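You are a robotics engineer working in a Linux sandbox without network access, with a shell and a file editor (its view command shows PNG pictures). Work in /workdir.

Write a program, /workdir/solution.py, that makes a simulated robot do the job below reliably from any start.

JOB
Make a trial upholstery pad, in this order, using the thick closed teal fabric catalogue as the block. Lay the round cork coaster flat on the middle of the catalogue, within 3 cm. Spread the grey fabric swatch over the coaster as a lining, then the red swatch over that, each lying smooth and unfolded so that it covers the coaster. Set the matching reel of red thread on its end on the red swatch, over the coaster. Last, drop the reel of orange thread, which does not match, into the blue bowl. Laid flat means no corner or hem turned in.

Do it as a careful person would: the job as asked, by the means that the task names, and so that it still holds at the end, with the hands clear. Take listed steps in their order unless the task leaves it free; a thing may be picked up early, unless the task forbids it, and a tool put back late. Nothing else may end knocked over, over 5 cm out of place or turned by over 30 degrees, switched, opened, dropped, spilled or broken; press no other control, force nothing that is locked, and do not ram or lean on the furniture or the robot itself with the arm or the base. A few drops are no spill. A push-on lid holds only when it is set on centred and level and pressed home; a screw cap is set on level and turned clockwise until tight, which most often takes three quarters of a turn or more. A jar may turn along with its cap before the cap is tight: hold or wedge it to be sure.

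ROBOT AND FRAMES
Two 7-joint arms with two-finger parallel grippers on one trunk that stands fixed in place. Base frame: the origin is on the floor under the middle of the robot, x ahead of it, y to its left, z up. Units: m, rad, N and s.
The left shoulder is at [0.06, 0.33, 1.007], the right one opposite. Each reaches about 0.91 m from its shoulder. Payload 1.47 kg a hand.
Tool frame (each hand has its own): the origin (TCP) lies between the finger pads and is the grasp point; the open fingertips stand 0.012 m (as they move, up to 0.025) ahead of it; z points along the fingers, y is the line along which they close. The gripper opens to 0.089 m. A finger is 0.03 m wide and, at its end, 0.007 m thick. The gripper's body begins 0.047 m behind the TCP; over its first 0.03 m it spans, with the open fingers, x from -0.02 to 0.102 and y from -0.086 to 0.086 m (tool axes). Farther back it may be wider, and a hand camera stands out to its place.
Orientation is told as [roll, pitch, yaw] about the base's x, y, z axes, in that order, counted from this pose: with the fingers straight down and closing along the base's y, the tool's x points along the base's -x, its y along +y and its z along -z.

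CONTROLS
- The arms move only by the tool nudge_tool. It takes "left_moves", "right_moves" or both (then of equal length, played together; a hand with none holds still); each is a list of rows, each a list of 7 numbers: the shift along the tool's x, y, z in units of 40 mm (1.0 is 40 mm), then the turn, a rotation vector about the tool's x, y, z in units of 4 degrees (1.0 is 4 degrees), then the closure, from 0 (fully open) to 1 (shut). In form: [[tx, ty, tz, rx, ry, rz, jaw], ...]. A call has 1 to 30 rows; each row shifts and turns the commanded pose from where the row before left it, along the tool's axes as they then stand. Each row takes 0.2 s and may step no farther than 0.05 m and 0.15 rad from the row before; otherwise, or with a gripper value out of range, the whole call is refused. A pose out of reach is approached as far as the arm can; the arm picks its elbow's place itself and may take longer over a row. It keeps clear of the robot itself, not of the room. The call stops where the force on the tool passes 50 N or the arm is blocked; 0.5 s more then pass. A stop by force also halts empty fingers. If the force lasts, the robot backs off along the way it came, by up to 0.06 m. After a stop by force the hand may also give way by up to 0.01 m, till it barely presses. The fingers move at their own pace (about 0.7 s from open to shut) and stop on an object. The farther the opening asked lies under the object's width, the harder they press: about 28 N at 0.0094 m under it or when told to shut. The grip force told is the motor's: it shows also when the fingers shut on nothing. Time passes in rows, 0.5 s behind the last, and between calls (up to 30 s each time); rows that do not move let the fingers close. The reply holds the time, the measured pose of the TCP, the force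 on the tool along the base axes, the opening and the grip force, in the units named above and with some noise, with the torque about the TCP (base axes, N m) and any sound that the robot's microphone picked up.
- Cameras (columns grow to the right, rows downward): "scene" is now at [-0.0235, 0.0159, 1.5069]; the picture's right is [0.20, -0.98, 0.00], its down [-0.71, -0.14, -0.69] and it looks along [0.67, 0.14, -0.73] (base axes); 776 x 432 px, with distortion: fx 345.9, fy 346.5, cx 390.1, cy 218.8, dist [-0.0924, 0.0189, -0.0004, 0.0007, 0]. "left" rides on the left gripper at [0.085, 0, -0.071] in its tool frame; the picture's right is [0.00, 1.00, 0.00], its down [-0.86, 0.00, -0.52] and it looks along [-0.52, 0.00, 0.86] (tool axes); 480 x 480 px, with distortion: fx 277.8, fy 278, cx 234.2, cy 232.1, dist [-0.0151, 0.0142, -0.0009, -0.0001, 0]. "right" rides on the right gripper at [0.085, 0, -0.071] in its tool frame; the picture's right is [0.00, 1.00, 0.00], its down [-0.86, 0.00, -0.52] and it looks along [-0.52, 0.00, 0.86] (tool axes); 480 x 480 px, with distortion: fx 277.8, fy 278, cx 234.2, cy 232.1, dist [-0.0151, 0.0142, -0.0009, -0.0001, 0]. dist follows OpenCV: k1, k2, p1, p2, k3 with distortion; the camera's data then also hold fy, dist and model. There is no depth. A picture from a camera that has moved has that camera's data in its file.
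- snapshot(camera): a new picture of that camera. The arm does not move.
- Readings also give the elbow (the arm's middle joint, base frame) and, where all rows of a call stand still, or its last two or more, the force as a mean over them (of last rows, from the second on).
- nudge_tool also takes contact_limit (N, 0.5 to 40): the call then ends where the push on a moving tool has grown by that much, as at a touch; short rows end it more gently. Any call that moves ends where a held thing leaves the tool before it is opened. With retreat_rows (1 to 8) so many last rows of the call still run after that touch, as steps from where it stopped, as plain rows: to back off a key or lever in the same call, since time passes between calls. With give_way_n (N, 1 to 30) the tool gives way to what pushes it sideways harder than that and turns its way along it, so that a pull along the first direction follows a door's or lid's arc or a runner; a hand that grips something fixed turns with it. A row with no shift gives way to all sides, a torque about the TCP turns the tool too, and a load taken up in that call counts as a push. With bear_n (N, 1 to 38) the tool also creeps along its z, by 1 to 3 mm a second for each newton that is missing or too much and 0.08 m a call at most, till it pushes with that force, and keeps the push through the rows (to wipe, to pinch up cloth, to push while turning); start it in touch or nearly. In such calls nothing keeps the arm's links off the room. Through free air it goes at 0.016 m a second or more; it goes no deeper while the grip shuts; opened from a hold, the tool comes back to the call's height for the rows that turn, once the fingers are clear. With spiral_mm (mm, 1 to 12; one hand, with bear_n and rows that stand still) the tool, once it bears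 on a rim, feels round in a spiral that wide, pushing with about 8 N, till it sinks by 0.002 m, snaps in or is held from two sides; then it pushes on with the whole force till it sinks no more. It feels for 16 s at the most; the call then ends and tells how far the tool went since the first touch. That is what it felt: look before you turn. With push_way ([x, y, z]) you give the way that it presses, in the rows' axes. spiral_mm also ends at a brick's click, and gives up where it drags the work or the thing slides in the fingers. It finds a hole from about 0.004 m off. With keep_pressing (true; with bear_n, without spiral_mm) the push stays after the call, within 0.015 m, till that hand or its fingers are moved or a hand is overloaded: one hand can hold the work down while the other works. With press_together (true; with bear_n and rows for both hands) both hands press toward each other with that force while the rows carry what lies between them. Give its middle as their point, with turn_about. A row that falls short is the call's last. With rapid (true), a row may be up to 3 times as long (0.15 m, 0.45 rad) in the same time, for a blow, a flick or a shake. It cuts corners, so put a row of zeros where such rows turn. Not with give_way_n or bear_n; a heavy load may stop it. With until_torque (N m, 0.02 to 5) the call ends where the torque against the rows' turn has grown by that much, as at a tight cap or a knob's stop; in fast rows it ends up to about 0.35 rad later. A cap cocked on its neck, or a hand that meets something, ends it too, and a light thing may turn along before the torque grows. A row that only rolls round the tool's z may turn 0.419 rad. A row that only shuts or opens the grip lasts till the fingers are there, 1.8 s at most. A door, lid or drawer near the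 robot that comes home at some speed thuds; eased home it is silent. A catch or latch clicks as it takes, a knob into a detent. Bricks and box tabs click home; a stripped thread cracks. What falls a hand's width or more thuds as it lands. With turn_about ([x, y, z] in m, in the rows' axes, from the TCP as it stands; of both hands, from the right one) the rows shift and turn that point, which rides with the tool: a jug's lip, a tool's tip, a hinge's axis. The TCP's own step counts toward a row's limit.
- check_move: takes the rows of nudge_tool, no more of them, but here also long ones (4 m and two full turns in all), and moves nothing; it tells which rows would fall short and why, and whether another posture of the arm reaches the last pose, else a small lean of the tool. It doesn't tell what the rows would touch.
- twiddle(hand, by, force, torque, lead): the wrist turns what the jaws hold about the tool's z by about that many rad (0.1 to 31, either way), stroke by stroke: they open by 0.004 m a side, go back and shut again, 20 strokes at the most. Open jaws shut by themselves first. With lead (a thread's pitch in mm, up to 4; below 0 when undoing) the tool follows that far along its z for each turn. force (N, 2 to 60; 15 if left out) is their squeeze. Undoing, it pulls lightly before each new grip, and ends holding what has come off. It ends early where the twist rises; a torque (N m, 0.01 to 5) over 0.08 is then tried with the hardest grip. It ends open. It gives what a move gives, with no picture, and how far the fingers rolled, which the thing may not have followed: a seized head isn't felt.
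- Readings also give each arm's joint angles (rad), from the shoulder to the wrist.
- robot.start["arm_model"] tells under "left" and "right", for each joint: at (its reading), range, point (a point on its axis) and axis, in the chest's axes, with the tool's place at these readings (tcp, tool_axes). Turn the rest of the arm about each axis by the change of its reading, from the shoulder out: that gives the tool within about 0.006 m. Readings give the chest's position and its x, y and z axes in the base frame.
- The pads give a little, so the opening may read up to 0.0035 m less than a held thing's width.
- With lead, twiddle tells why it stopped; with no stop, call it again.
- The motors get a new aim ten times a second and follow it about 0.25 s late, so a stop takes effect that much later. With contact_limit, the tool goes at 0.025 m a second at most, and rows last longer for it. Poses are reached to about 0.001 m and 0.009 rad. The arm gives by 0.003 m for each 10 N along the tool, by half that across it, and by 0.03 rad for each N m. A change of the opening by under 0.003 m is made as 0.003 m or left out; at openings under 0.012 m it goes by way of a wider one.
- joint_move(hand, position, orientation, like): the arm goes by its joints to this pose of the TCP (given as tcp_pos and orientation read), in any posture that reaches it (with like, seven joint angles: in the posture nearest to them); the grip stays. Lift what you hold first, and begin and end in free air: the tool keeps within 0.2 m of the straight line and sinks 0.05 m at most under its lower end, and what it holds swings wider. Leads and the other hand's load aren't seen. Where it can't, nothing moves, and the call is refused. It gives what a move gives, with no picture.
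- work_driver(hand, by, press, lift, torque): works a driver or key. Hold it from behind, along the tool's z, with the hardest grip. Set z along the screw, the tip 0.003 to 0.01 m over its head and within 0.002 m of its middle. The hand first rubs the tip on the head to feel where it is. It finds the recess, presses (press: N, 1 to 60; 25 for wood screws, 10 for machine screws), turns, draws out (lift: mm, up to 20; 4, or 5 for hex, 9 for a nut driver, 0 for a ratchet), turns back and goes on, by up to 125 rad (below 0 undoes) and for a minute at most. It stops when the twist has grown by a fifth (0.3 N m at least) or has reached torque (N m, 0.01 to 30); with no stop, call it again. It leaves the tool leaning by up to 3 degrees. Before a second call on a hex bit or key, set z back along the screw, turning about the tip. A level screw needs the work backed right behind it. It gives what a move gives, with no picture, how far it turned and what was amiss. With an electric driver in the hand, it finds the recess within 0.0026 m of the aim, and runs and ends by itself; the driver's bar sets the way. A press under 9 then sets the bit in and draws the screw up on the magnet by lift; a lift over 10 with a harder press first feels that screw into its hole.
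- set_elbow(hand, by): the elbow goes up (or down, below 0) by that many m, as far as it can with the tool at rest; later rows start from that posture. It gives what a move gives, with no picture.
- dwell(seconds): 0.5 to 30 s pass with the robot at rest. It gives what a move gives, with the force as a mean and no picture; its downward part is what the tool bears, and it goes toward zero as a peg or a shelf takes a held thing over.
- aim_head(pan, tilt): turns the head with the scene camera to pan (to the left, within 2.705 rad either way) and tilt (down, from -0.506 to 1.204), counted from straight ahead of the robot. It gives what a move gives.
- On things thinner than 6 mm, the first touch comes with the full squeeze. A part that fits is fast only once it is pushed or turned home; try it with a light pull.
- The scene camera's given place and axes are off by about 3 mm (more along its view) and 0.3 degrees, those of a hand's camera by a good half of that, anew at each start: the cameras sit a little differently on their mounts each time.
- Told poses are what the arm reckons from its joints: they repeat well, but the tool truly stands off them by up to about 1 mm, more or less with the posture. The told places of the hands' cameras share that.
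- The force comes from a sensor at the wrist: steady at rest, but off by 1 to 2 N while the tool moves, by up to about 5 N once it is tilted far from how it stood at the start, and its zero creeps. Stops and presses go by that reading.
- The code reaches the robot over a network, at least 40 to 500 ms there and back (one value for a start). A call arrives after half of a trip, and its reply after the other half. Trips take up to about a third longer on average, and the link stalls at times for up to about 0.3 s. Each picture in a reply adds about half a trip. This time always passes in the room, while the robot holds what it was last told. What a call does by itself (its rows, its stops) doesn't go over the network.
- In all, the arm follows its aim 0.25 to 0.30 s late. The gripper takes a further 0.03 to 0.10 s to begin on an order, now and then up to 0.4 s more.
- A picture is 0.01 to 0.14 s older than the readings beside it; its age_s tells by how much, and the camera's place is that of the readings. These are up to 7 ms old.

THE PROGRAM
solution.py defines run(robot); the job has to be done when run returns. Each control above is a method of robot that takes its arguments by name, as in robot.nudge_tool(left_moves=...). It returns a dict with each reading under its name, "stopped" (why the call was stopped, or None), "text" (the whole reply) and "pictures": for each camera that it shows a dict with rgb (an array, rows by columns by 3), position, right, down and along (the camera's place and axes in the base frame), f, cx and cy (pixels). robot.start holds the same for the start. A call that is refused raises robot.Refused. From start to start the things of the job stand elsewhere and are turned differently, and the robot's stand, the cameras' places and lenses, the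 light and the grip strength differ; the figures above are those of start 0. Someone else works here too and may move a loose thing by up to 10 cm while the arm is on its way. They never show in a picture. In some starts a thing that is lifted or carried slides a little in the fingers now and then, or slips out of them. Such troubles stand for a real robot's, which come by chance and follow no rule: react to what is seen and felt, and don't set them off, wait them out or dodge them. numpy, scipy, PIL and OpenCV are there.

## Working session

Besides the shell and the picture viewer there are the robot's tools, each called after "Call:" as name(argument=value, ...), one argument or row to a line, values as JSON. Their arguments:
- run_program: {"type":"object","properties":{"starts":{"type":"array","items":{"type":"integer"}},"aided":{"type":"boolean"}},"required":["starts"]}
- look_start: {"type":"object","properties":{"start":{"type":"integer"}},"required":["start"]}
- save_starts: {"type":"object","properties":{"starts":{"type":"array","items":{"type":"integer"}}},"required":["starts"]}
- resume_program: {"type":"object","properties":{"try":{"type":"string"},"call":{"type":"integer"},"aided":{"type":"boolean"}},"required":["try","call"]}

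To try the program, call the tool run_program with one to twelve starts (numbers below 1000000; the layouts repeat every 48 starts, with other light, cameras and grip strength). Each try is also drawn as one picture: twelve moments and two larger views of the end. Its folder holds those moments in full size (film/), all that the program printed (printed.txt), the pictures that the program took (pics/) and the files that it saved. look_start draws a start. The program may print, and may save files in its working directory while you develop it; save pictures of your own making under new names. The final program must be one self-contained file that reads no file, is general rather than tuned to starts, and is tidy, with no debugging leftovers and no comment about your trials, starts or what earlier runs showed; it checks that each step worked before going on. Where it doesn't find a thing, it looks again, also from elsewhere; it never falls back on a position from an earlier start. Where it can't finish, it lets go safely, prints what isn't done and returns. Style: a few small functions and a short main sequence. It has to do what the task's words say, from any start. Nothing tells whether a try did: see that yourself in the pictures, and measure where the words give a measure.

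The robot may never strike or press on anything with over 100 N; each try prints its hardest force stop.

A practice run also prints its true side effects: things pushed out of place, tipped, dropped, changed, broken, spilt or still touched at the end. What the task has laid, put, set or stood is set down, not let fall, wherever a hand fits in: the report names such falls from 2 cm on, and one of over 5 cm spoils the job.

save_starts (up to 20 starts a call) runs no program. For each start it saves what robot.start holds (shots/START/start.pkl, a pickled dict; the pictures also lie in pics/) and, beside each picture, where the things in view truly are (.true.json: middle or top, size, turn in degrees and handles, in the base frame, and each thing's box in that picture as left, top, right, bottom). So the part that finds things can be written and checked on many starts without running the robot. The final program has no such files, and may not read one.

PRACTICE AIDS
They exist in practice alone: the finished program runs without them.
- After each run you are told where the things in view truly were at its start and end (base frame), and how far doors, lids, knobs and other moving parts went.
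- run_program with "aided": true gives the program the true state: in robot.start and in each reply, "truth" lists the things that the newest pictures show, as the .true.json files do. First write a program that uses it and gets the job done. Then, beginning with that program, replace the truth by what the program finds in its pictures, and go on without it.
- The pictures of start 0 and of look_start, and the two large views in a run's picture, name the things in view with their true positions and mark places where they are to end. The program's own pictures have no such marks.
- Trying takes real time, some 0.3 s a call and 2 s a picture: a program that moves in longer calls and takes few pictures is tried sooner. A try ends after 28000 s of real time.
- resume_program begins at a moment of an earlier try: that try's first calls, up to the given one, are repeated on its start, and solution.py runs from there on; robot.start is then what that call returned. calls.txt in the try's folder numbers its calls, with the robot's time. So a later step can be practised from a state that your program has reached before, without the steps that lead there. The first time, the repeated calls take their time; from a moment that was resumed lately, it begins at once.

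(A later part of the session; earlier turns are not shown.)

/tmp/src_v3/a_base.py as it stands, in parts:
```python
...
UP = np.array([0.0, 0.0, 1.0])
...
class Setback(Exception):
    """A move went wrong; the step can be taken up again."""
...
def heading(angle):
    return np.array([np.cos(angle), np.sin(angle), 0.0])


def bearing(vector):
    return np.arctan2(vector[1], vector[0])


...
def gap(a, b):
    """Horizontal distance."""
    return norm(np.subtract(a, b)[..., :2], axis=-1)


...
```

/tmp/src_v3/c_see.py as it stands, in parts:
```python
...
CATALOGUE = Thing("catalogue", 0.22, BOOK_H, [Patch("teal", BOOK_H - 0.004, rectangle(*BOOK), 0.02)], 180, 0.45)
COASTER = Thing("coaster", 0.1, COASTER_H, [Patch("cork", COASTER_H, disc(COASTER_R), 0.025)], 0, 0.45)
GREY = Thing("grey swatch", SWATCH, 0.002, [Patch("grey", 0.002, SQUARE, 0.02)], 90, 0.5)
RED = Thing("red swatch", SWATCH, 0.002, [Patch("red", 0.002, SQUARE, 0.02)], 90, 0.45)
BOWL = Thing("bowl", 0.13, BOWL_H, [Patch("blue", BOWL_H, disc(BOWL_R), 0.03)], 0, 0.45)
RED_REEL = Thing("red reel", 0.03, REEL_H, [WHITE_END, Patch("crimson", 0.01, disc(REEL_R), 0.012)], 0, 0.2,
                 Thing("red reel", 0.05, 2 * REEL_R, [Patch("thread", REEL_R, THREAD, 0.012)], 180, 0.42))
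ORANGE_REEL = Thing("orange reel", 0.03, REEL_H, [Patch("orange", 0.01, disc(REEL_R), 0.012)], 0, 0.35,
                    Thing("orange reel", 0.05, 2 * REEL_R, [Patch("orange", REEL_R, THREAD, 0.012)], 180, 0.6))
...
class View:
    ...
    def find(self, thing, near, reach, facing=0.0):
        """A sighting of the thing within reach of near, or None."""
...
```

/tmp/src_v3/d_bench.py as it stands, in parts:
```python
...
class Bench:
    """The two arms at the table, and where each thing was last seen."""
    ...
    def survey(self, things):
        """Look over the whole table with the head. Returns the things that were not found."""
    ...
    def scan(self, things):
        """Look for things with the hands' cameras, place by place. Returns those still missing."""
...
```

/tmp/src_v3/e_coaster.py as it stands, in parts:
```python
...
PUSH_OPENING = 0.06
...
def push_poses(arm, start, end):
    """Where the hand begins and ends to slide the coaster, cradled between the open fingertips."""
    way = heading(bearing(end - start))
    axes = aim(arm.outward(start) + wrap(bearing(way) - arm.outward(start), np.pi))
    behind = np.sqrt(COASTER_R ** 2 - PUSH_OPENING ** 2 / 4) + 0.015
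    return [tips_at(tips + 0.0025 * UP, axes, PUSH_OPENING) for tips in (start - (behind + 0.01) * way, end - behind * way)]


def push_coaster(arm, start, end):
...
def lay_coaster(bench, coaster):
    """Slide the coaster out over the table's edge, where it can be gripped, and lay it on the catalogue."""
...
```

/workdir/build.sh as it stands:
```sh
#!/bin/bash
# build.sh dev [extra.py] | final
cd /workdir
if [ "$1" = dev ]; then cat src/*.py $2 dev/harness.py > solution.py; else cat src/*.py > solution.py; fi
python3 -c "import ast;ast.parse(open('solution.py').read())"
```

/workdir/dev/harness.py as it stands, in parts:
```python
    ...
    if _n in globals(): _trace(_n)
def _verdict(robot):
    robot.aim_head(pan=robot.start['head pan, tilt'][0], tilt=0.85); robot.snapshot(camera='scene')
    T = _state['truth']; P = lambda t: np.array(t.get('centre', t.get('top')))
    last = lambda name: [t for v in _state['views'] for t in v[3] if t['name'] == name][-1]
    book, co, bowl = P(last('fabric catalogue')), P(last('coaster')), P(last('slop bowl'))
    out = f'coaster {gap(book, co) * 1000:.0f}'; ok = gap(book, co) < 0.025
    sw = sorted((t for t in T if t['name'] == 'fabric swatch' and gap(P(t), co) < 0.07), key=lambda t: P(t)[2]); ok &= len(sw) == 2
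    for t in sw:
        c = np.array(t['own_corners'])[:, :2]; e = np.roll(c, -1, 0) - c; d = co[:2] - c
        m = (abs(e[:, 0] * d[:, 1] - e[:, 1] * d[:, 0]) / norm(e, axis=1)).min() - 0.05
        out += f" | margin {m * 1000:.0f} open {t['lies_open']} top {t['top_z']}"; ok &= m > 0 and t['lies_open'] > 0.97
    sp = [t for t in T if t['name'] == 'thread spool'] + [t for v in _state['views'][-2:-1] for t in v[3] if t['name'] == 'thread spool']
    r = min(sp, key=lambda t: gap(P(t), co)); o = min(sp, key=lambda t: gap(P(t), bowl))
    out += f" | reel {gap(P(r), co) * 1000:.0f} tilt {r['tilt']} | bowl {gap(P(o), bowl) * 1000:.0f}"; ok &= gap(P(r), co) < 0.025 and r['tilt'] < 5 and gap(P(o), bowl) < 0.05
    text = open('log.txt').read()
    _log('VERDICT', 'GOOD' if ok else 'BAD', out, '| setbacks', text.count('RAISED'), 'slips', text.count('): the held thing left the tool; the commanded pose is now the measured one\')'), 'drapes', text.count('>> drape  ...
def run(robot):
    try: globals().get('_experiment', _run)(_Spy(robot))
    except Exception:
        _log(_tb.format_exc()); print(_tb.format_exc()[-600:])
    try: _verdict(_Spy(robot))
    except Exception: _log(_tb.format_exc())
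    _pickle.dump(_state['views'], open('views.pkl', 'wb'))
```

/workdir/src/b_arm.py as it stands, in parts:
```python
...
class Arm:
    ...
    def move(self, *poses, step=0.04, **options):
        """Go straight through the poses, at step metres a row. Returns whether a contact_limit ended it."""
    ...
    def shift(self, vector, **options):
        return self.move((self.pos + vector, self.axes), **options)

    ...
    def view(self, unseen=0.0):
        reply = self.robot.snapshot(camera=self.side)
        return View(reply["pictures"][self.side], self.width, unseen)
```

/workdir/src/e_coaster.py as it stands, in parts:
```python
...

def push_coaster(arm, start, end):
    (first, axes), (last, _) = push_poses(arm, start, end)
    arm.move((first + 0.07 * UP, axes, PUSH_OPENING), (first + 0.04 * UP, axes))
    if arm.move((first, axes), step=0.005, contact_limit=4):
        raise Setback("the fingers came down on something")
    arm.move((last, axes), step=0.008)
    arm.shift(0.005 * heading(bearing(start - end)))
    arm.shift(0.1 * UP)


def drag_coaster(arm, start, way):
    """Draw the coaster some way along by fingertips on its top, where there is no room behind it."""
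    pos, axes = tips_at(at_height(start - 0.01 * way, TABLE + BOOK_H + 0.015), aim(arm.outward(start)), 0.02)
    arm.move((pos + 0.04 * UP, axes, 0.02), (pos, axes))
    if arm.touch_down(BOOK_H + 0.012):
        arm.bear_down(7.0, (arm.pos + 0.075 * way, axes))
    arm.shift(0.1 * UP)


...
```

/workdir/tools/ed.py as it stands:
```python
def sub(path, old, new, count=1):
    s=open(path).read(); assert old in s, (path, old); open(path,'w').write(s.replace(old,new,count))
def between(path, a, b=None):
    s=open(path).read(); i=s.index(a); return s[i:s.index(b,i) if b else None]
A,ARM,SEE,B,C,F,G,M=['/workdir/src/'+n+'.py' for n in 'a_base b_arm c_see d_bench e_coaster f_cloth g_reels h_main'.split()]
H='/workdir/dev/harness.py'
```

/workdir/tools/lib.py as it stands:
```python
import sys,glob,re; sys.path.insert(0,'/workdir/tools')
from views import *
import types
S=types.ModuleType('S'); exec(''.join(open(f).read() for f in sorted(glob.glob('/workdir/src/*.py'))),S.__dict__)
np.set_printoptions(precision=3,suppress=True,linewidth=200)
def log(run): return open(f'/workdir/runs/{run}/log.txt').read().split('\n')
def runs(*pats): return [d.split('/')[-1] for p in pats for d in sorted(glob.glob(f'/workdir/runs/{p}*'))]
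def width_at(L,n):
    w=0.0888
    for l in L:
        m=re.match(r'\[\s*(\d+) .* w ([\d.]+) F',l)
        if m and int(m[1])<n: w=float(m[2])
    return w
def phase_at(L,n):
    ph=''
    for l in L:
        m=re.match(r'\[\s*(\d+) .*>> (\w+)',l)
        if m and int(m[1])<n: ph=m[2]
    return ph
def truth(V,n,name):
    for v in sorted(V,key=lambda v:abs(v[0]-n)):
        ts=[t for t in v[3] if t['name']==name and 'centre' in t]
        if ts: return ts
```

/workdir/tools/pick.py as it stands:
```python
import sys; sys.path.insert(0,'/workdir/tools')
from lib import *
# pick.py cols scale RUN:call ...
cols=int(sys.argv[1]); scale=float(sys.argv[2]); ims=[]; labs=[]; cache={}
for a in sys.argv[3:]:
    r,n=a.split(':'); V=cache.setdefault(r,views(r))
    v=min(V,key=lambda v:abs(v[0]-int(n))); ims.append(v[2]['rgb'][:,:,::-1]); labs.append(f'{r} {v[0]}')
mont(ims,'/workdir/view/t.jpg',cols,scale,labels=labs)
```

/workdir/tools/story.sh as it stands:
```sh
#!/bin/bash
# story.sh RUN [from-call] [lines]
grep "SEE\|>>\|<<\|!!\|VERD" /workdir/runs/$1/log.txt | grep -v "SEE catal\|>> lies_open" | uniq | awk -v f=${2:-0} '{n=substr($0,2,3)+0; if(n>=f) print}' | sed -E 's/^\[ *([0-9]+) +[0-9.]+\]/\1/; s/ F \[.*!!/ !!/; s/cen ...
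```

View /workdir/view/t.jpg

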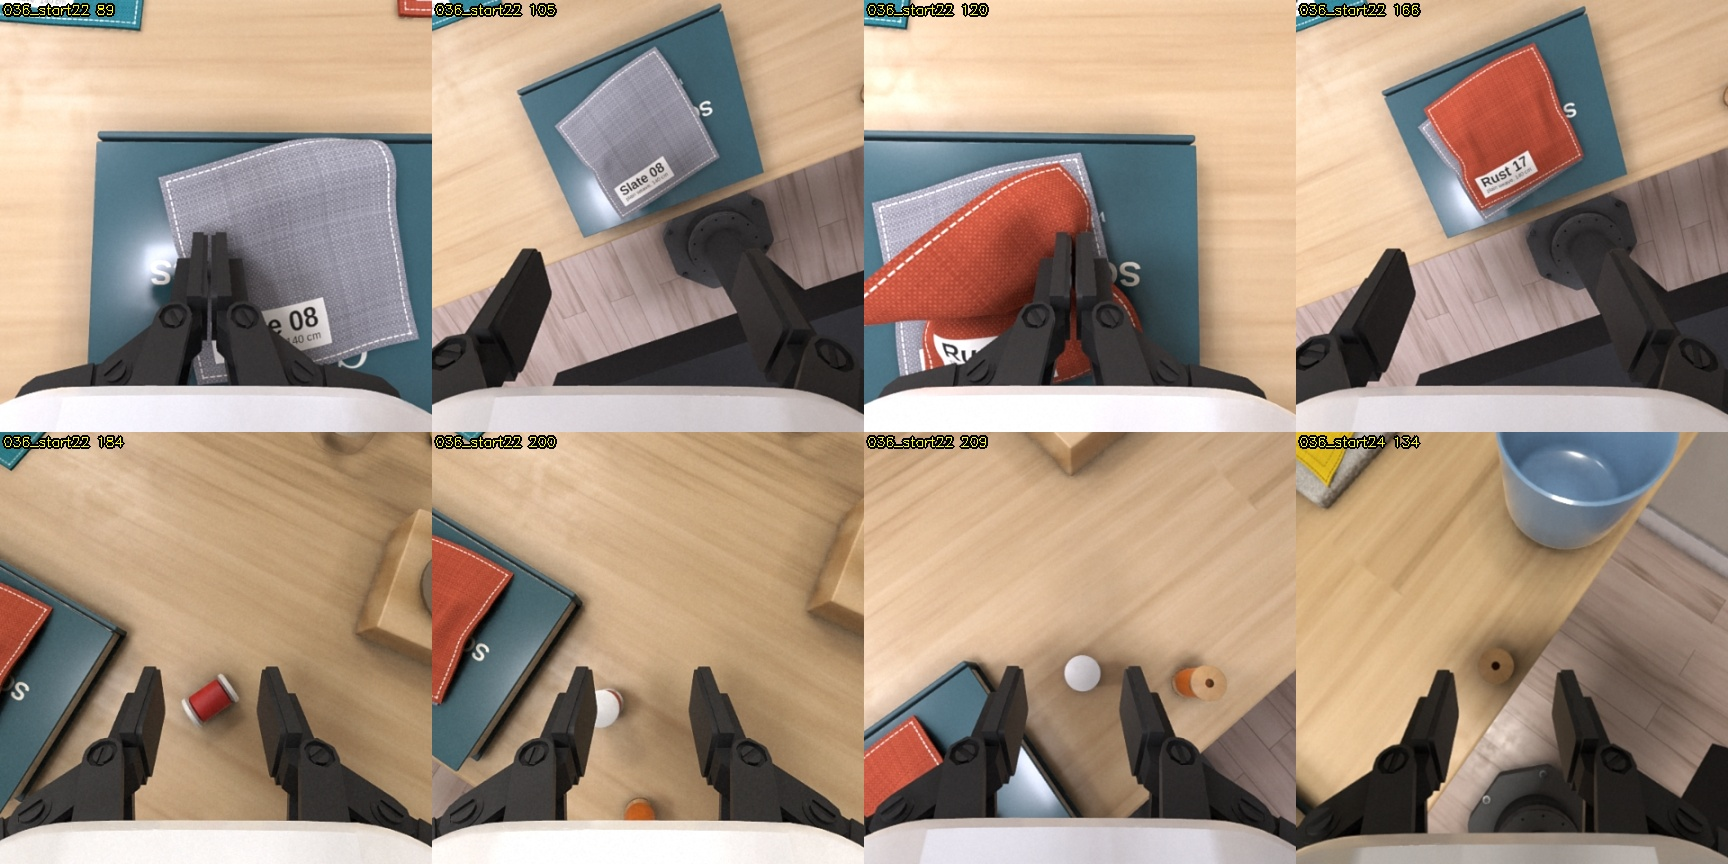

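```bash
cd /workdir && rm -rf /tmp/src_v4 && cp -r src /tmp/src_v4 && python3 - <<'P'
import sys; sys.path.insert(0,'tools')
from ed import *
old=between(C,'def push_coaster','def drag_coaster')
sub(C,old,'''def push_coaster(arm, start, end):
    """Come up to the coaster's rim, see that it still lies there, and slide it along."""
    (first, axes), (last, _) = push_poses(arm, start, end)
    way = heading(bearing(end - start))
    arm.move((first + 0.07 * UP, axes, PUSH_OPENING), (first + 0.04 * UP, axes))
    if arm.move((first, axes), step=0.005, contact_limit=4):
        raise Setback("the fingers came down on something")
    arm.shift(0.01 * way, step=0.008)
    cradled = arm.view(unseen=0.5).find(COASTER._replace(least_score=0.0), start, 0.1)
    if not cradled or gap(cradled.at, start) > 0.15:
        raise Setback("the coaster has been moved")
    arm.move((last, axes), step=0.008)
    arm.shift(-0.005 * way)
    arm.shift(0.1 * UP)


''')
P
cat > dev/x9.py <<'P'

def _experiment(robot):
    bench = Bench(robot)
    bench.scan(bench.survey([CATALOGUE, COASTER, GREY, RED, RED_REEL, ORANGE_REEL, BOWL]))
    with suppress(Setback): lay_coaster(bench, COASTER)
def _verdict(robot): pass
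P
sed -i 's/^def _verdict(robot):$/def _verdict_full(robot):/; s/try: _verdict(_Spy(robot))/try: globals().get("_verdict", _verdict_full)(_Spy(robot))/' dev/harness.py; ./build.sh dev dev/x9.py
```

```text
(no output)
```

Call:
run_program(
  starts=[41,22,8,9,3,12,30,45],
  aided=true,
)

```text
start 41: the program ran to its end; ended at 47 s after 20 calls; force stops 0; side effects: none; picture: runs/037_start41/film.png
truly, at the start (base frame, m): coaster middle [0.566, 0.283, 0.753], turned 98.0 degrees; fabric catalogue middle [0.544, -0.049, 0.764], turned 95.0 degrees; fabric swatch middle [0.746, 0.039, 0.751], its own corners [[0.679, 0.103, 0.751], [0.683, -0.026, 0.751], [0.812, -0.024, 0.751], [0.808, 0.105, 0.751]], 100% lying open; coaster top [0.566, 0.283, 0.756], turned 98.0 degrees; fabric swatch middle [0.746, -0.121, 0.751], its own corners [[0.684, -0.053, 0.752], [0.678, -0.182, 0.751], [0.807, -0.189, 0.751], [0.813, -0.06, 0.751]], 100% lying open; thread spool middle [0.423, -0.465, 0.771], turned 27.0 degrees; thread spool middle [0.542, -0.268, 0.771], turned -109.0 degrees; slop bowl middle [0.557, -0.474, 0.793], turned 86.0 degrees; fabric catalogue cover middle [0.541, -0.049, 0.776], turned to -0.0 degrees (shut 0.0, open 178.0); spare sofa leg middle [0.75, -0.31, 0.879], turned -86.0 degrees
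truly, at the end (base frame, m): coaster middle [0.472, 0.448, 0.753], turned 90.0 degrees; fabric catalogue middle [0.544, -0.049, 0.764], turned 95.0 degrees; fabric swatch middle [0.746, 0.039, 0.751], its own corners [[0.679, 0.103, 0.751], [0.683, -0.026, 0.751], [0.812, -0.024, 0.751], [0.808, 0.105, 0.751]], 100% lying open; coaster top [0.472, 0.448, 0.756], turned 90.0 degrees; fabric swatch middle [0.746, -0.121, 0.751], its own corners [[0.684, -0.053, 0.752], [0.678, -0.182, 0.751], [0.807, -0.189, 0.751], [0.813, -0.06, 0.751]], 100% lying open; thread spool middle [0.423, -0.465, 0.771], turned 27.0 degrees; thread spool middle [0.542, -0.268, 0.771], turned -109.0 degrees; slop bowl middle [0.557, -0.474, 0.793], turned 86.0 degrees; fabric swatch middle [0.746, 0.359, 0.751], its own corners [[0.678, 0.422, 0.751], [0.684, 0.292, 0.751], [0.813, 0.297, 0.751], [0.807, 0.426, 0.751]], 100% lying open; fabric swatch middle [0.746, 0.199, 0.751], its own corners [[0.686, 0.27, 0.751], [0.676, 0.14, 0.751], [0.805, 0.129, 0.751], [0.815, 0.258, 0.752]], 100% lying open; lint roller middle [0.863, 0.303, 0.776], turned -90.0 degrees; sticky lint roll middle [0.863, 0.25, 0.776], turned to -0.0 degrees (shut 0.0, open 360.0)
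truly, parts that move: fabric catalogue cover turns from 0 (shut) to 178 (open) degrees: -0 at the start, -0 to -0 on the way, -0 at the end; sewing drawer slides from 0 (shut) to 320 (open) mm: 0 at the start, 0 to 0 on the way, 0 at the end; sticky lint roll turns from 0 (shut) to 360 (open) degrees: -0 at the start, -0 to -0 on the way, -0 at the end

start 22: the program ran to its end; ended at 67 s after 36 calls; force stops 0; side effects: none; picture: runs/037_start22/film.png
truly, at the start (base frame, m): coaster middle [0.474, 0.394, 0.753], turned 37.0 degrees; fabric catalogue middle [0.501, 0.151, 0.764], turned 89.0 degrees; fabric swatch middle [0.746, 0.139, 0.751], its own corners [[0.679, 0.203, 0.751], [0.683, 0.074, 0.751], [0.812, 0.076, 0.751], [0.808, 0.205, 0.751]], 100% lying open; coaster top [0.474, 0.394, 0.756], turned 37.0 degrees; fabric swatch middle [0.746, -0.021, 0.751], its own corners [[0.684, 0.047, 0.752], [0.678, -0.082, 0.751], [0.807, -0.089, 0.751], [0.813, 0.04, 0.751]], 100% lying open; thread spool middle [0.643, -0.175, 0.771], turned -97.0 degrees; thread spool middle [0.447, -0.105, 0.771], turned 73.0 degrees; slop bowl middle [0.508, -0.493, 0.793], turned -26.0 degrees; fabric catalogue cover middle [0.497, 0.151, 0.776], turned to -0.0 degrees (shut 0.0, open 178.0)
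truly, at the end (base frame, m): coaster middle [0.47, 0.548, 0.753], turned 44.0 degrees; fabric catalogue middle [0.501, 0.151, 0.764], turned 89.0 degrees; fabric swatch middle [0.746, 0.139, 0.751], its own corners [[0.679, 0.203, 0.751], [0.683, 0.074, 0.751], [0.812, 0.076, 0.751], [0.808, 0.205, 0.751]], 100% lying open; coaster top [0.47, 0.548, 0.756], turned 44.0 degrees; fabric swatch middle [0.746, -0.021, 0.751], its own corners [[0.684, 0.047, 0.752], [0.678, -0.082, 0.751], [0.807, -0.089, 0.751], [0.813, 0.04, 0.751]], 100% lying open; thread spool middle [0.643, -0.175, 0.771], turned -97.0 degrees; thread spool middle [0.447, -0.105, 0.771], turned 73.0 degrees; slop bowl middle [0.508, -0.493, 0.793], turned -26.0 degrees; fabric swatch middle [0.746, 0.459, 0.751], its own corners [[0.678, 0.522, 0.751], [0.684, 0.392, 0.751], [0.813, 0.397, 0.751], [0.807, 0.526, 0.751]], 100% lying open; fabric catalogue cover middle [0.497, 0.151, 0.776], turned to -0.0 degrees (shut 0.0, open 178.0); fabric swatch middle [0.746, 0.299, 0.751], its own corners [[0.686, 0.37, 0.751], [0.676, 0.24, 0.751], [0.805, 0.229, 0.751], [0.815, 0.358, 0.752]], 100% lying open; lint roller middle [0.863, 0.403, 0.776], turned -90.0 degrees; sticky lint roll middle [0.863, 0.35, 0.776], turned to -0.0 degrees (shut 0.0, open 360.0)
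truly, parts that move: fabric catalogue cover turns from 0 (shut) to 178 (open) degrees: -0 at the start, -0 to -0 on the way, -0 at the end; sticky lint roll turns from 0 (shut) to 360 (open) degrees: -0 at the start, -0 to -0 on the way, -0 at the end; sewing drawer slides from 0 (shut) to 320 (open) mm: 0 at the start, 0 to 0 on the way, 0 at the end

start 8: the program ran to its end; ended at 38 s after 20 calls; force stops 0; side effects: none; picture: runs/037_start8/film.png
truly, at the start (base frame, m): coaster middle [0.705, 0.432, 0.753], turned -30.0 degrees; fabric catalogue middle [0.637, 0.142, 0.764], turned -95.0 degrees; fabric swatch middle [0.846, 0.089, 0.751], its own corners [[0.779, 0.153, 0.751], [0.783, 0.024, 0.751], [0.912, 0.026, 0.751], [0.908, 0.155, 0.751]], 100% lying open; coaster top [0.705, 0.432, 0.756], turned -30.0 degrees; fabric swatch middle [0.846, -0.071, 0.751], its own corners [[0.784, -0.003, 0.752], [0.778, -0.132, 0.751], [0.907, -0.139, 0.751], [0.913, -0.01, 0.751]], 100% lying open; thread spool middle [0.535, -0.229, 0.771], turned -139.0 degrees; thread spool middle [0.582, -0.13, 0.771], turned 29.0 degrees; slop bowl middle [0.665, -0.297, 0.793], turned -169.0 degrees; fabric catalogue cover middle [0.64, 0.142, 0.776], turned to -0.0 degrees (shut 0.0, open 178.0)
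truly, at the end (base frame, m): coaster middle [0.65, 0.499, 0.753], turned -24.0 degrees; fabric catalogue middle [0.637, 0.142, 0.764], turned -95.0 degrees; fabric swatch middle [0.846, 0.089, 0.751], its own corners [[0.779, 0.153, 0.751], [0.783, 0.024, 0.751], [0.912, 0.026, 0.751], [0.908, 0.155, 0.751]], 100% lying open; coaster top [0.65, 0.499, 0.756], turned -24.0 degrees; fabric swatch middle [0.846, -0.071, 0.751], its own corners [[0.784, -0.003, 0.752], [0.778, -0.132, 0.751], [0.907, -0.139, 0.751], [0.913, -0.01, 0.751]], 100% lying open; thread spool middle [0.535, -0.229, 0.771], turned -139.0 degrees; thread spool middle [0.582, -0.13, 0.771], turned 29.0 degrees; slop bowl middle [0.665, -0.297, 0.793], turned -169.0 degrees; fabric swatch middle [0.846, 0.409, 0.751], its own corners [[0.778, 0.472, 0.751], [0.784, 0.342, 0.751], [0.913, 0.347, 0.751], [0.907, 0.476, 0.751]], 100% lying open; fabric swatch middle [0.846, 0.249, 0.751], its own corners [[0.786, 0.32, 0.751], [0.776, 0.19, 0.751], [0.905, 0.179, 0.751], [0.915, 0.308, 0.752]], 100% lying open; lint roller middle [0.963, 0.353, 0.776], turned -90.0 degrees; fabric catalogue cover middle [0.64, 0.142, 0.776], turned to -0.0 degrees (shut 0.0, open 178.0); sticky lint roll middle [0.963, 0.3, 0.776], turned to -0.0 degrees (shut 0.0, open 360.0)
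truly, parts that move: fabric catalogue cover turns from 0 (shut) to 178 (open) degrees: -0 at the start, -0 to -0 on the way, -0 at the end; sewing drawer slides from 0 (shut) to 320 (open) mm: 0 at the start, 0 to 0 on the way, 0 at the end; sticky lint roll turns from 0 (shut) to 360 (open) degrees: -0 at the start, -0 to -0 on the way, -0 at the end

start 9: the program ran to its end; ended at 38 s after 20 calls; force stops 0; side effects: none; picture: runs/037_start9/film.png
truly, at the start (base frame, m): coaster middle [0.472, 0.295, 0.753], turned 172.0 degrees; fabric catalogue middle [0.483, 0.025, 0.764], turned 79.0 degrees; fabric swatch middle [0.746, 0.089, 0.751], its own corners [[0.679, 0.153, 0.751], [0.683, 0.024, 0.751], [0.812, 0.026, 0.751], [0.808, 0.155, 0.751]], 100% lying open; coaster top [0.472, 0.295, 0.756], turned 172.0 degrees; fabric swatch middle [0.746, -0.071, 0.751], its own corners [[0.684, -0.002, 0.752], [0.678, -0.132, 0.751], [0.807, -0.139, 0.751], [0.813, -0.009, 0.751]], 100% lying open; thread spool middle [0.638, -0.241, 0.771], turned -55.0 degrees; thread spool middle [0.542, -0.157, 0.771], turned 52.0 degrees; slop bowl middle [0.463, -0.338, 0.793], turned -171.0 degrees; fabric catalogue cover middle [0.48, 0.025, 0.776], turned to -0.0 degrees (shut 0.0, open 178.0)
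truly, at the end (base frame, m): coaster middle [0.493, 0.5, 0.753], turned 167.0 degrees; fabric catalogue middle [0.483, 0.025, 0.764], turned 79.0 degrees; fabric swatch middle [0.746, 0.089, 0.751], its own corners [[0.679, 0.153, 0.751], [0.683, 0.024, 0.751], [0.812, 0.026, 0.751], [0.808, 0.155, 0.751]], 100% lying open; coaster top [0.493, 0.5, 0.756], turned 167.0 degrees; fabric swatch middle [0.746, -0.071, 0.751], its own corners [[0.684, -0.002, 0.752], [0.678, -0.132, 0.751], [0.807, -0.139, 0.751], [0.813, -0.009, 0.751]], 100% lying open; thread spool middle [0.638, -0.241, 0.771], turned -55.0 degrees; thread spool middle [0.542, -0.157, 0.771], turned 52.0 degrees; slop bowl middle [0.463, -0.338, 0.793], turned -171.0 degrees; fabric swatch middle [0.746, 0.409, 0.751], its own corners [[0.678, 0.472, 0.751], [0.684, 0.343, 0.751], [0.813, 0.347, 0.751], [0.807, 0.476, 0.751]], 100% lying open; fabric swatch middle [0.746, 0.249, 0.751], its own corners [[0.686, 0.32, 0.751], [0.676, 0.191, 0.751], [0.805, 0.179, 0.751], [0.815, 0.308, 0.752]], 100% lying open; lint roller middle [0.862, 0.353, 0.776], turned -90.0 degrees; sticky lint roll middle [0.862, 0.3, 0.776], turned to -0.0 degrees (shut 0.0, open 360.0); fabric catalogue cover middle [0.48, 0.025, 0.776], turned to -0.0 degrees (shut 0.0, open 178.0)
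truly, parts that move: fabric catalogue cover turns from 0 (shut) to 178 (open) degrees: -0 at the start, -0 to -0 on the way, -0 at the end; sewing drawer slides from 0 (shut) to 320 (open) mm: 0 at the start, 0 to 0 on the way, 0 at the end; sticky lint roll turns from 0 (shut) to 360 (open) degrees: -0 at the start, -0 to -0 on the way, -0 at the end

start 3: the program ran to its end; ended at 38 s after 20 calls; force stops 0; side effects: none; picture: runs/037_start3/film.png
truly, at the start (base frame, m): coaster middle [0.552, 0.323, 0.753], turned 71.0 degrees; fabric catalogue middle [0.547, 0.047, 0.764], turned 124.0 degrees; fabric swatch middle [0.796, 0.139, 0.751], its own corners [[0.729, 0.203, 0.751], [0.733, 0.074, 0.751], [0.862, 0.076, 0.751], [0.858, 0.205, 0.751]], 100% lying open; coaster top [0.552, 0.323, 0.756], turned 71.0 degrees; fabric swatch middle [0.796, -0.021, 0.751], its own corners [[0.734, 0.047, 0.752], [0.728, -0.082, 0.751], [0.857, -0.089, 0.751], [0.863, 0.04, 0.751]], 100% lying open; thread spool middle [0.459, -0.324, 0.771], turned -14.0 degrees; thread spool middle [0.652, -0.207, 0.771], turned 132.0 degrees; slop bowl middle [0.615, -0.463, 0.793], turned -83.0 degrees; fabric catalogue cover middle [0.544, 0.045, 0.776], turned to -0.0 degrees (shut 0.0, open 178.0)
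truly, at the end (base frame, m): coaster middle [0.512, 0.548, 0.753], turned 72.0 degrees; fabric catalogue middle [0.547, 0.047, 0.764], turned 124.0 degrees; fabric swatch middle [0.796, 0.139, 0.751], its own corners [[0.729, 0.203, 0.751], [0.733, 0.074, 0.751], [0.862, 0.076, 0.751], [0.858, 0.205, 0.751]], 100% lying open; coaster top [0.512, 0.548, 0.756], turned 72.0 degrees; fabric swatch middle [0.796, -0.021, 0.751], its own corners [[0.734, 0.047, 0.752], [0.728, -0.082, 0.751], [0.857, -0.089, 0.751], [0.863, 0.04, 0.751]], 100% lying open; thread spool middle [0.459, -0.324, 0.771], turned -14.0 degrees; thread spool middle [0.652, -0.207, 0.771], turned 132.0 degrees; slop bowl middle [0.615, -0.463, 0.793], turned -83.0 degrees; fabric swatch middle [0.796, 0.459, 0.751], its own corners [[0.728, 0.522, 0.751], [0.734, 0.392, 0.751], [0.863, 0.397, 0.751], [0.857, 0.526, 0.751]], 100% lying open; fabric swatch middle [0.796, 0.299, 0.751], its own corners [[0.736, 0.37, 0.751], [0.726, 0.24, 0.751], [0.855, 0.229, 0.751], [0.865, 0.358, 0.752]], 100% lying open; lint roller middle [0.913, 0.403, 0.776], turned -90.0 degrees; sticky lint roll middle [0.913, 0.35, 0.776], turned to -0.0 degrees (shut 0.0, open 360.0)
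truly, parts that move: fabric catalogue cover turns from 0 (shut) to 178 (open) degrees: -0 at the start, -0 to -0 on the way, -0 at the end; sewing drawer slides from 0 (shut) to 320 (open) mm: 0 at the start, 0 to 0 on the way, 0 at the end; sticky lint roll turns from 0 (shut) to 360 (open) degrees: -0 at the start, -0 to -0 on the way, -0 at the end

start 12: the program ran to its end; ended at 40 s after 21 calls; force stops 0; side effects: none; picture: runs/037_start12/film.png
truly, at the start (base frame, m): coaster middle [0.621, 0.377, 0.753], turned 51.0 degrees; fabric catalogue middle [0.599, -0.044, 0.764], turned 3.0 degrees; fabric swatch middle [0.846, 0.039, 0.751], its own corners [[0.779, 0.103, 0.751], [0.783, -0.026, 0.751], [0.912, -0.024, 0.751], [0.908, 0.105, 0.751]], 100% lying open; coaster top [0.621, 0.377, 0.756], turned 51.0 degrees; fabric swatch middle [0.846, -0.121, 0.751], its own corners [[0.784, -0.053, 0.752], [0.778, -0.182, 0.751], [0.907, -0.189, 0.751], [0.913, -0.06, 0.751]], 100% lying open; thread spool middle [0.754, -0.273, 0.771], turned 8.0 degrees; thread spool middle [0.546, -0.295, 0.771], turned -83.0 degrees; slop bowl middle [0.575, -0.595, 0.793], turned -74.0 degrees; fabric catalogue cover middle [0.599, -0.04, 0.776], turned to -0.0 degrees (shut 0.0, open 178.0)
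truly, at the end (base frame, m): coaster middle [0.571, 0.454, 0.753], turned 50.0 degrees; fabric catalogue middle [0.599, -0.044, 0.764], turned 3.0 degrees; fabric swatch middle [0.846, 0.039, 0.751], its own corners [[0.779, 0.103, 0.751], [0.783, -0.026, 0.751], [0.912, -0.024, 0.751], [0.908, 0.105, 0.751]], 100% lying open; coaster top [0.571, 0.454, 0.756], turned 50.0 degrees; fabric swatch middle [0.846, -0.121, 0.751], its own corners [[0.784, -0.053, 0.752], [0.778, -0.182, 0.751], [0.907, -0.189, 0.751], [0.913, -0.06, 0.751]], 100% lying open; thread spool middle [0.754, -0.273, 0.771], turned 8.0 degrees; thread spool middle [0.546, -0.295, 0.771], turned -83.0 degrees; slop bowl middle [0.575, -0.595, 0.793], turned -74.0 degrees; fabric swatch middle [0.846, 0.359, 0.751], its own corners [[0.778, 0.422, 0.751], [0.784, 0.292, 0.751], [0.913, 0.297, 0.751], [0.907, 0.426, 0.751]], 100% lying open; fabric swatch middle [0.846, 0.199, 0.751], its own corners [[0.786, 0.27, 0.751], [0.776, 0.14, 0.751], [0.905, 0.129, 0.751], [0.915, 0.258, 0.752]], 100% lying open; lint roller middle [0.963, 0.303, 0.776], turned -90.0 degrees; sticky lint roll middle [0.963, 0.25, 0.776], turned to -0.0 degrees (shut 0.0, open 360.0)
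truly, parts that move: fabric catalogue cover turns from 0 (shut) to 178 (open) degrees: -0 at the start, -0 to -0 on the way, -0 at the end; sewing drawer slides from 0 (shut) to 320 (open) mm: 0 at the start, 0 to 0 on the way, 0 at the end; sticky lint roll turns from 0 (shut) to 360 (open) degrees: -0 at the start, -0 to -0 on the way, -0 at the end

start 30: the program ran to its end; ended at 41 s after 20 calls; force stops 0; side effects: none; picture: runs/037_start30/film.png
truly, at the start (base frame, m): coaster middle [0.462, 0.446, 0.753], turned -168.0 degrees; fabric catalogue middle [0.578, 0.021, 0.764], turned -91.0 degrees; fabric swatch middle [0.746, 0.139, 0.751], its own corners [[0.679, 0.203, 0.751], [0.683, 0.074, 0.751], [0.812, 0.076, 0.751], [0.808, 0.205, 0.751]], 100% lying open; coaster top [0.462, 0.446, 0.756], turned -168.0 degrees; fabric swatch middle [0.746, -0.021, 0.751], its own corners [[0.684, 0.047, 0.752], [0.678, -0.082, 0.751], [0.807, -0.089, 0.751], [0.813, 0.04, 0.751]], 100% lying open; thread spool middle [0.558, -0.228, 0.771], turned -67.0 degrees; thread spool middle [0.407, -0.056, 0.771], turned 120.0 degrees; slop bowl middle [0.569, -0.442, 0.793], turned 79.0 degrees; fabric catalogue cover middle [0.581, 0.021, 0.776], turned to -0.0 degrees (shut 0.0, open 178.0)
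truly, at the end (base frame, m): coaster middle [0.47, 0.551, 0.753], turned -160.0 degrees; fabric catalogue middle [0.578, 0.021, 0.764], turned -91.0 degrees; fabric swatch middle [0.746, 0.139, 0.751], its own corners [[0.679, 0.203, 0.751], [0.683, 0.074, 0.751], [0.812, 0.076, 0.751], [0.808, 0.205, 0.751]], 100% lying open; coaster top [0.47, 0.551, 0.756], turned -160.0 degrees; fabric swatch middle [0.746, -0.021, 0.751], its own corners [[0.684, 0.047, 0.752], [0.678, -0.082, 0.751], [0.807, -0.089, 0.751], [0.813, 0.04, 0.751]], 100% lying open; thread spool middle [0.558, -0.228, 0.771], turned -67.0 degrees; thread spool middle [0.407, -0.056, 0.771], turned 120.0 degrees; slop bowl middle [0.569, -0.442, 0.793], turned 79.0 degrees; fabric swatch middle [0.746, 0.459, 0.751], its own corners [[0.678, 0.522, 0.751], [0.684, 0.392, 0.751], [0.813, 0.397, 0.751], [0.807, 0.526, 0.751]], 100% lying open; fabric swatch middle [0.746, 0.299, 0.751], its own corners [[0.686, 0.37, 0.751], [0.676, 0.24, 0.751], [0.805, 0.229, 0.751], [0.815, 0.358, 0.752]], 100% lying open; lint roller middle [0.863, 0.403, 0.776], turned -90.0 degrees; sticky lint roll middle [0.863, 0.35, 0.776], turned to -0.0 degrees (shut 0.0, open 360.0)
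truly, parts that move: fabric catalogue cover turns from 0 (shut) to 178 (open) degrees: -0 at the start, -0 to -0 on the way, -0 at the end; sewing drawer slides from 0 (shut) to 320 (open) mm: 0 at the start, 0 to 0 on the way, 0 at the end; sticky lint roll turns from 0 (shut) to 360 (open) degrees: -0 at the start, -0 to -0 on the way, -0 at the end

start 45: the program ran to its end; ended at 39 s after 20 calls; force stops 0; side effects: none; picture: runs/037_start45/film.png
truly, at the start (base frame, m): coaster middle [0.536, 0.292, 0.753], turned -14.0 degrees; fabric catalogue middle [0.526, -0.057, 0.764], turned -31.0 degrees; fabric swatch middle [0.746, 0.039, 0.751], its own corners [[0.679, 0.103, 0.751], [0.683, -0.026, 0.751], [0.812, -0.024, 0.751], [0.808, 0.105, 0.751]], 100% lying open; coaster top [0.536, 0.292, 0.756], turned -14.0 degrees; fabric swatch middle [0.746, -0.121, 0.751], its own corners [[0.684, -0.052, 0.752], [0.678, -0.182, 0.751], [0.807, -0.189, 0.751], [0.813, -0.059, 0.751]], 100% lying open; thread spool middle [0.525, -0.237, 0.771], turned -43.0 degrees; thread spool middle [0.415, -0.315, 0.771], turned -160.0 degrees; slop bowl middle [0.481, -0.65, 0.793], turned 23.0 degrees; fabric catalogue cover middle [0.528, -0.054, 0.776], turned to -0.0 degrees (shut 0.0, open 178.0)
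truly, at the end (base frame, m): coaster middle [0.473, 0.448, 0.753], turned -7.0 degrees; fabric catalogue middle [0.526, -0.057, 0.764], turned -31.0 degrees; fabric swatch middle [0.746, 0.039, 0.751], its own corners [[0.679, 0.103, 0.751], [0.683, -0.026, 0.751], [0.812, -0.024, 0.751], [0.808, 0.105, 0.751]], 100% lying open; coaster top [0.473, 0.448, 0.756], turned -7.0 degrees; fabric swatch middle [0.746, -0.121, 0.751], its own corners [[0.684, -0.052, 0.752], [0.678, -0.182, 0.751], [0.807, -0.189, 0.751], [0.813, -0.059, 0.751]], 100% lying open; thread spool middle [0.525, -0.237, 0.771], turned -43.0 degrees; thread spool middle [0.415, -0.315, 0.771], turned -160.0 degrees; slop bowl middle [0.481, -0.65, 0.793], turned 23.0 degrees; fabric swatch middle [0.746, 0.359, 0.751], its own corners [[0.678, 0.422, 0.751], [0.684, 0.293, 0.751], [0.813, 0.297, 0.751], [0.807, 0.426, 0.751]], 100% lying open; fabric swatch middle [0.746, 0.199, 0.751], its own corners [[0.686, 0.27, 0.751], [0.676, 0.141, 0.751], [0.805, 0.129, 0.751], [0.815, 0.258, 0.752]], 100% lying open; lint roller middle [0.862, 0.303, 0.776], turned -90.0 degrees; sticky lint roll middle [0.862, 0.25, 0.776], turned to -0.0 degrees (shut 0.0, open 360.0)
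truly, parts that move: fabric catalogue cover turns from 0 (shut) to 178 (open) degrees: -0 at the start, -0 to -0 on the way, -0 at the end; sewing drawer slides from 0 (shut) to 320 (open) mm: 0 at the start, 0 to 0 on the way, 0 at the end; sticky lint roll turns from 0 (shut) to 360 (open) degrees: -0 at the start, -0 to -0 on the way, -0 at the end
```

```bash
cd /workdir && A=""; for d in runs/037*; do l=$(grep -A6 '>> push_coaster' $d/log.txt | grep 'SEE coaster' | head -1); echo "$(basename $d) $l" | cut -c1-150; n=$(echo "$l" | sed -E 's/^\[ *([0-9]+).*/\1/'); A="$A $(basename $d):$n"; done; python3 tools/pick.py 4 0.7 $A; tools/story.sh 037_start22 0 30 | cut -c1-100
```

```text
037_start12 [ 18   34.5] SEE coaster 0.47 ok [0.621 0.38  0.75 ] 0 err [-0.  0.] centre=[0.621, 0.38, 0.753] tilt=0
037_start22 [ 33   59.0] SEE coaster 0.54 ok [0.474 0.397 0.75 ] 0 err [1. 1.] centre=[0.473, 0.396, 0.753] tilt=0
037_start3 [ 17   28.9] SEE coaster 0.49 ok [0.55  0.313 0.75 ] 0 err [ -2. -10.] centre=[0.552, 0.323, 0.753] tilt=0
037_start30 [ 17   34.0] SEE coaster 0.55 ok [0.459 0.447 0.75 ] 0 err [-2. -0.] centre=[0.461, 0.447, 0.753] tilt=0
037_start41 [ 17   37.0] SEE coaster 0.47 ok [0.567 0.281 0.75 ] 0 err [ 1. -2.] centre=[0.566, 0.283, 0.753] tilt=0
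037_start45 [ 17   30.9] SEE coaster 0.47 ok [0.536 0.288 0.75 ] 0 err [ 0. -4.] centre=[0.536, 0.292, 0.753] tilt=0
037_start8 [ 17   31.7] SEE coaster 0.45 ok [0.714 0.433 0.75 ] 0 err [11.  0.] centre=[0.703, 0.433, 0.753] tilt=0
037_start9 [ 17   29.8] SEE coaster 0.58 ok [0.471 0.298 0.75 ] 0 err [-2.  2.] centre=[0.473, 0.296, 0.753] tilt=0
4 SEE coaster 0.81 ok [0.474 0.396 0.75 ] 4 err [0. 2.] [0.474, 0.394, 0.753] tilt=0
4 SEE grey swatch 0.91 ok [0.752 0.143 0.75 ] 1 err [6. 4.] [0.746, 0.139, 0.751] o1.0 t0.752
4 SEE red swatch 0.74 ok [ 0.751 -0.02   0.75 ] -3 err [5. 1.] [0.746, -0.021, 0.751] o1.0 t0.752
4 SEE red reel 0.55 ok [ 0.648 -0.175  0.75 ] 4 err [5. 0.] [0.643, -0.175, 0.771] tilt=0
4 SEE orange reel 0.57 ok [ 0.978 -0.046  0.75 ] 4 err [335. 129.] [0.643, -0.175, 0.771] tilt=0
4 SEE orange reel 0.59 ok [ 0.972 -0.051  0.75 ] -82 err [329. 124.] [0.643, -0.175, 0.771] tilt=0
4 SEE orange reel 0.59 NO [ 0.972 -0.051  0.75 ] -82 err [329. 124.] [0.643, -0.175, 0.771] tilt=0
4 SEE bowl 0.87 ok [ 0.508 -0.492  0.75 ] 4 err [0. 1.] [0.508, -0.493, 0.793] tilt=0
7 SEE orange reel 0.00 NO [0.671 0.048 0.75 ] 4 err [ 28. 223.] [0.643, -0.175, 0.771] tilt=0
7 SEE orange reel 0.00 NO [0.664 0.055 0.75 ] -22 err [ 21. 230.] [0.643, -0.175, 0.771] tilt=0
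9 SEE orange reel 0.00 NO [ 0.323 -0.156  0.75 ] 4 err [-124.  -51.] [0.447, -0.105, 0.771] tilt=0
9 SEE orange reel 0.00 NO [ 0.323 -0.156  0.75 ] -90 err [-124.  -51.] [0.447, -0.105, 0.771] tilt=0
11 SEE orange reel 0.34 ok [ 0.445 -0.104  0.75 ] 4 err [-2.  1.] [0.447, -0.105, 0.771] tilt=0
11 SEE orange reel 0.34 NO [ 0.445 -0.104  0.75 ] 4 err [-2.  1.] [0.447, -0.105, 0.771] tilt=0
11 SEE orange reel 0.25 NO [ 0.446 -0.104  0.75 ] 88 err [-1.  1.] [0.447, -0.105, 0.771] tilt=0
15 SEE orange reel 0.32 ok [ 0.447 -0.105  0.75 ] 4 err [ 0. -0.] [0.447, -0.105, 0.771] tilt=0
15 SEE orange reel 0.32 NO [ 0.447 -0.105  0.75 ] 4 err [ 0. -0.] [0.447, -0.105, 0.771] tilt=0
15 SEE orange reel 0.30 ok [ 0.917 -0.045  0.75 ] 72 err [274. 130.] [0.643, -0.175, 0.771] tilt=0
15 SEE orange reel 0.30 NO [ 0.917 -0.045  0.75 ] 72 err [274. 130.] [0.643, -0.175, 0.771] tilt=0
17 SEE orange reel 0.35 ok [ 0.447 -0.107  0.75 ] 4 err [-0. -2.] [0.447, -0.105, 0.771] tilt=0
17 SEE orange reel 0.35 NO [ 0.447 -0.107  0.75 ] 4 err [-0. -2.] [0.447, -0.105, 0.771] tilt=0
17 SEE orange reel 0.26 NO [ 0.448 -0.107  0.75 ] -80 err [ 1. -2.] [0.447, -0.105, 0.771] tilt=0
19 SEE orange reel 0.80 ok [ 0.447 -0.108  0.75 ] 4 err [-0. -3.] [0.447, -0.105, 0.771] tilt=0
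25 SEE table corner 0.71 ok [0.387 0.568 0.75 ] 0 
27 SEE table corner 0.96 ok [0.392 0.569 0.75 ] -1 
29 SEE coaster 0.94 ok [0.472 0.394 0.75 ] 4 err [-2. -0.] [0.474, 0.394, 0.753] tilt=0
29 >> push_coaster 
33 SEE coaster 0.54 ok [0.474 0.397 0.75 ] 0 err [1. 1.] [0.473, 0.396, 0.753] tilt=0
```

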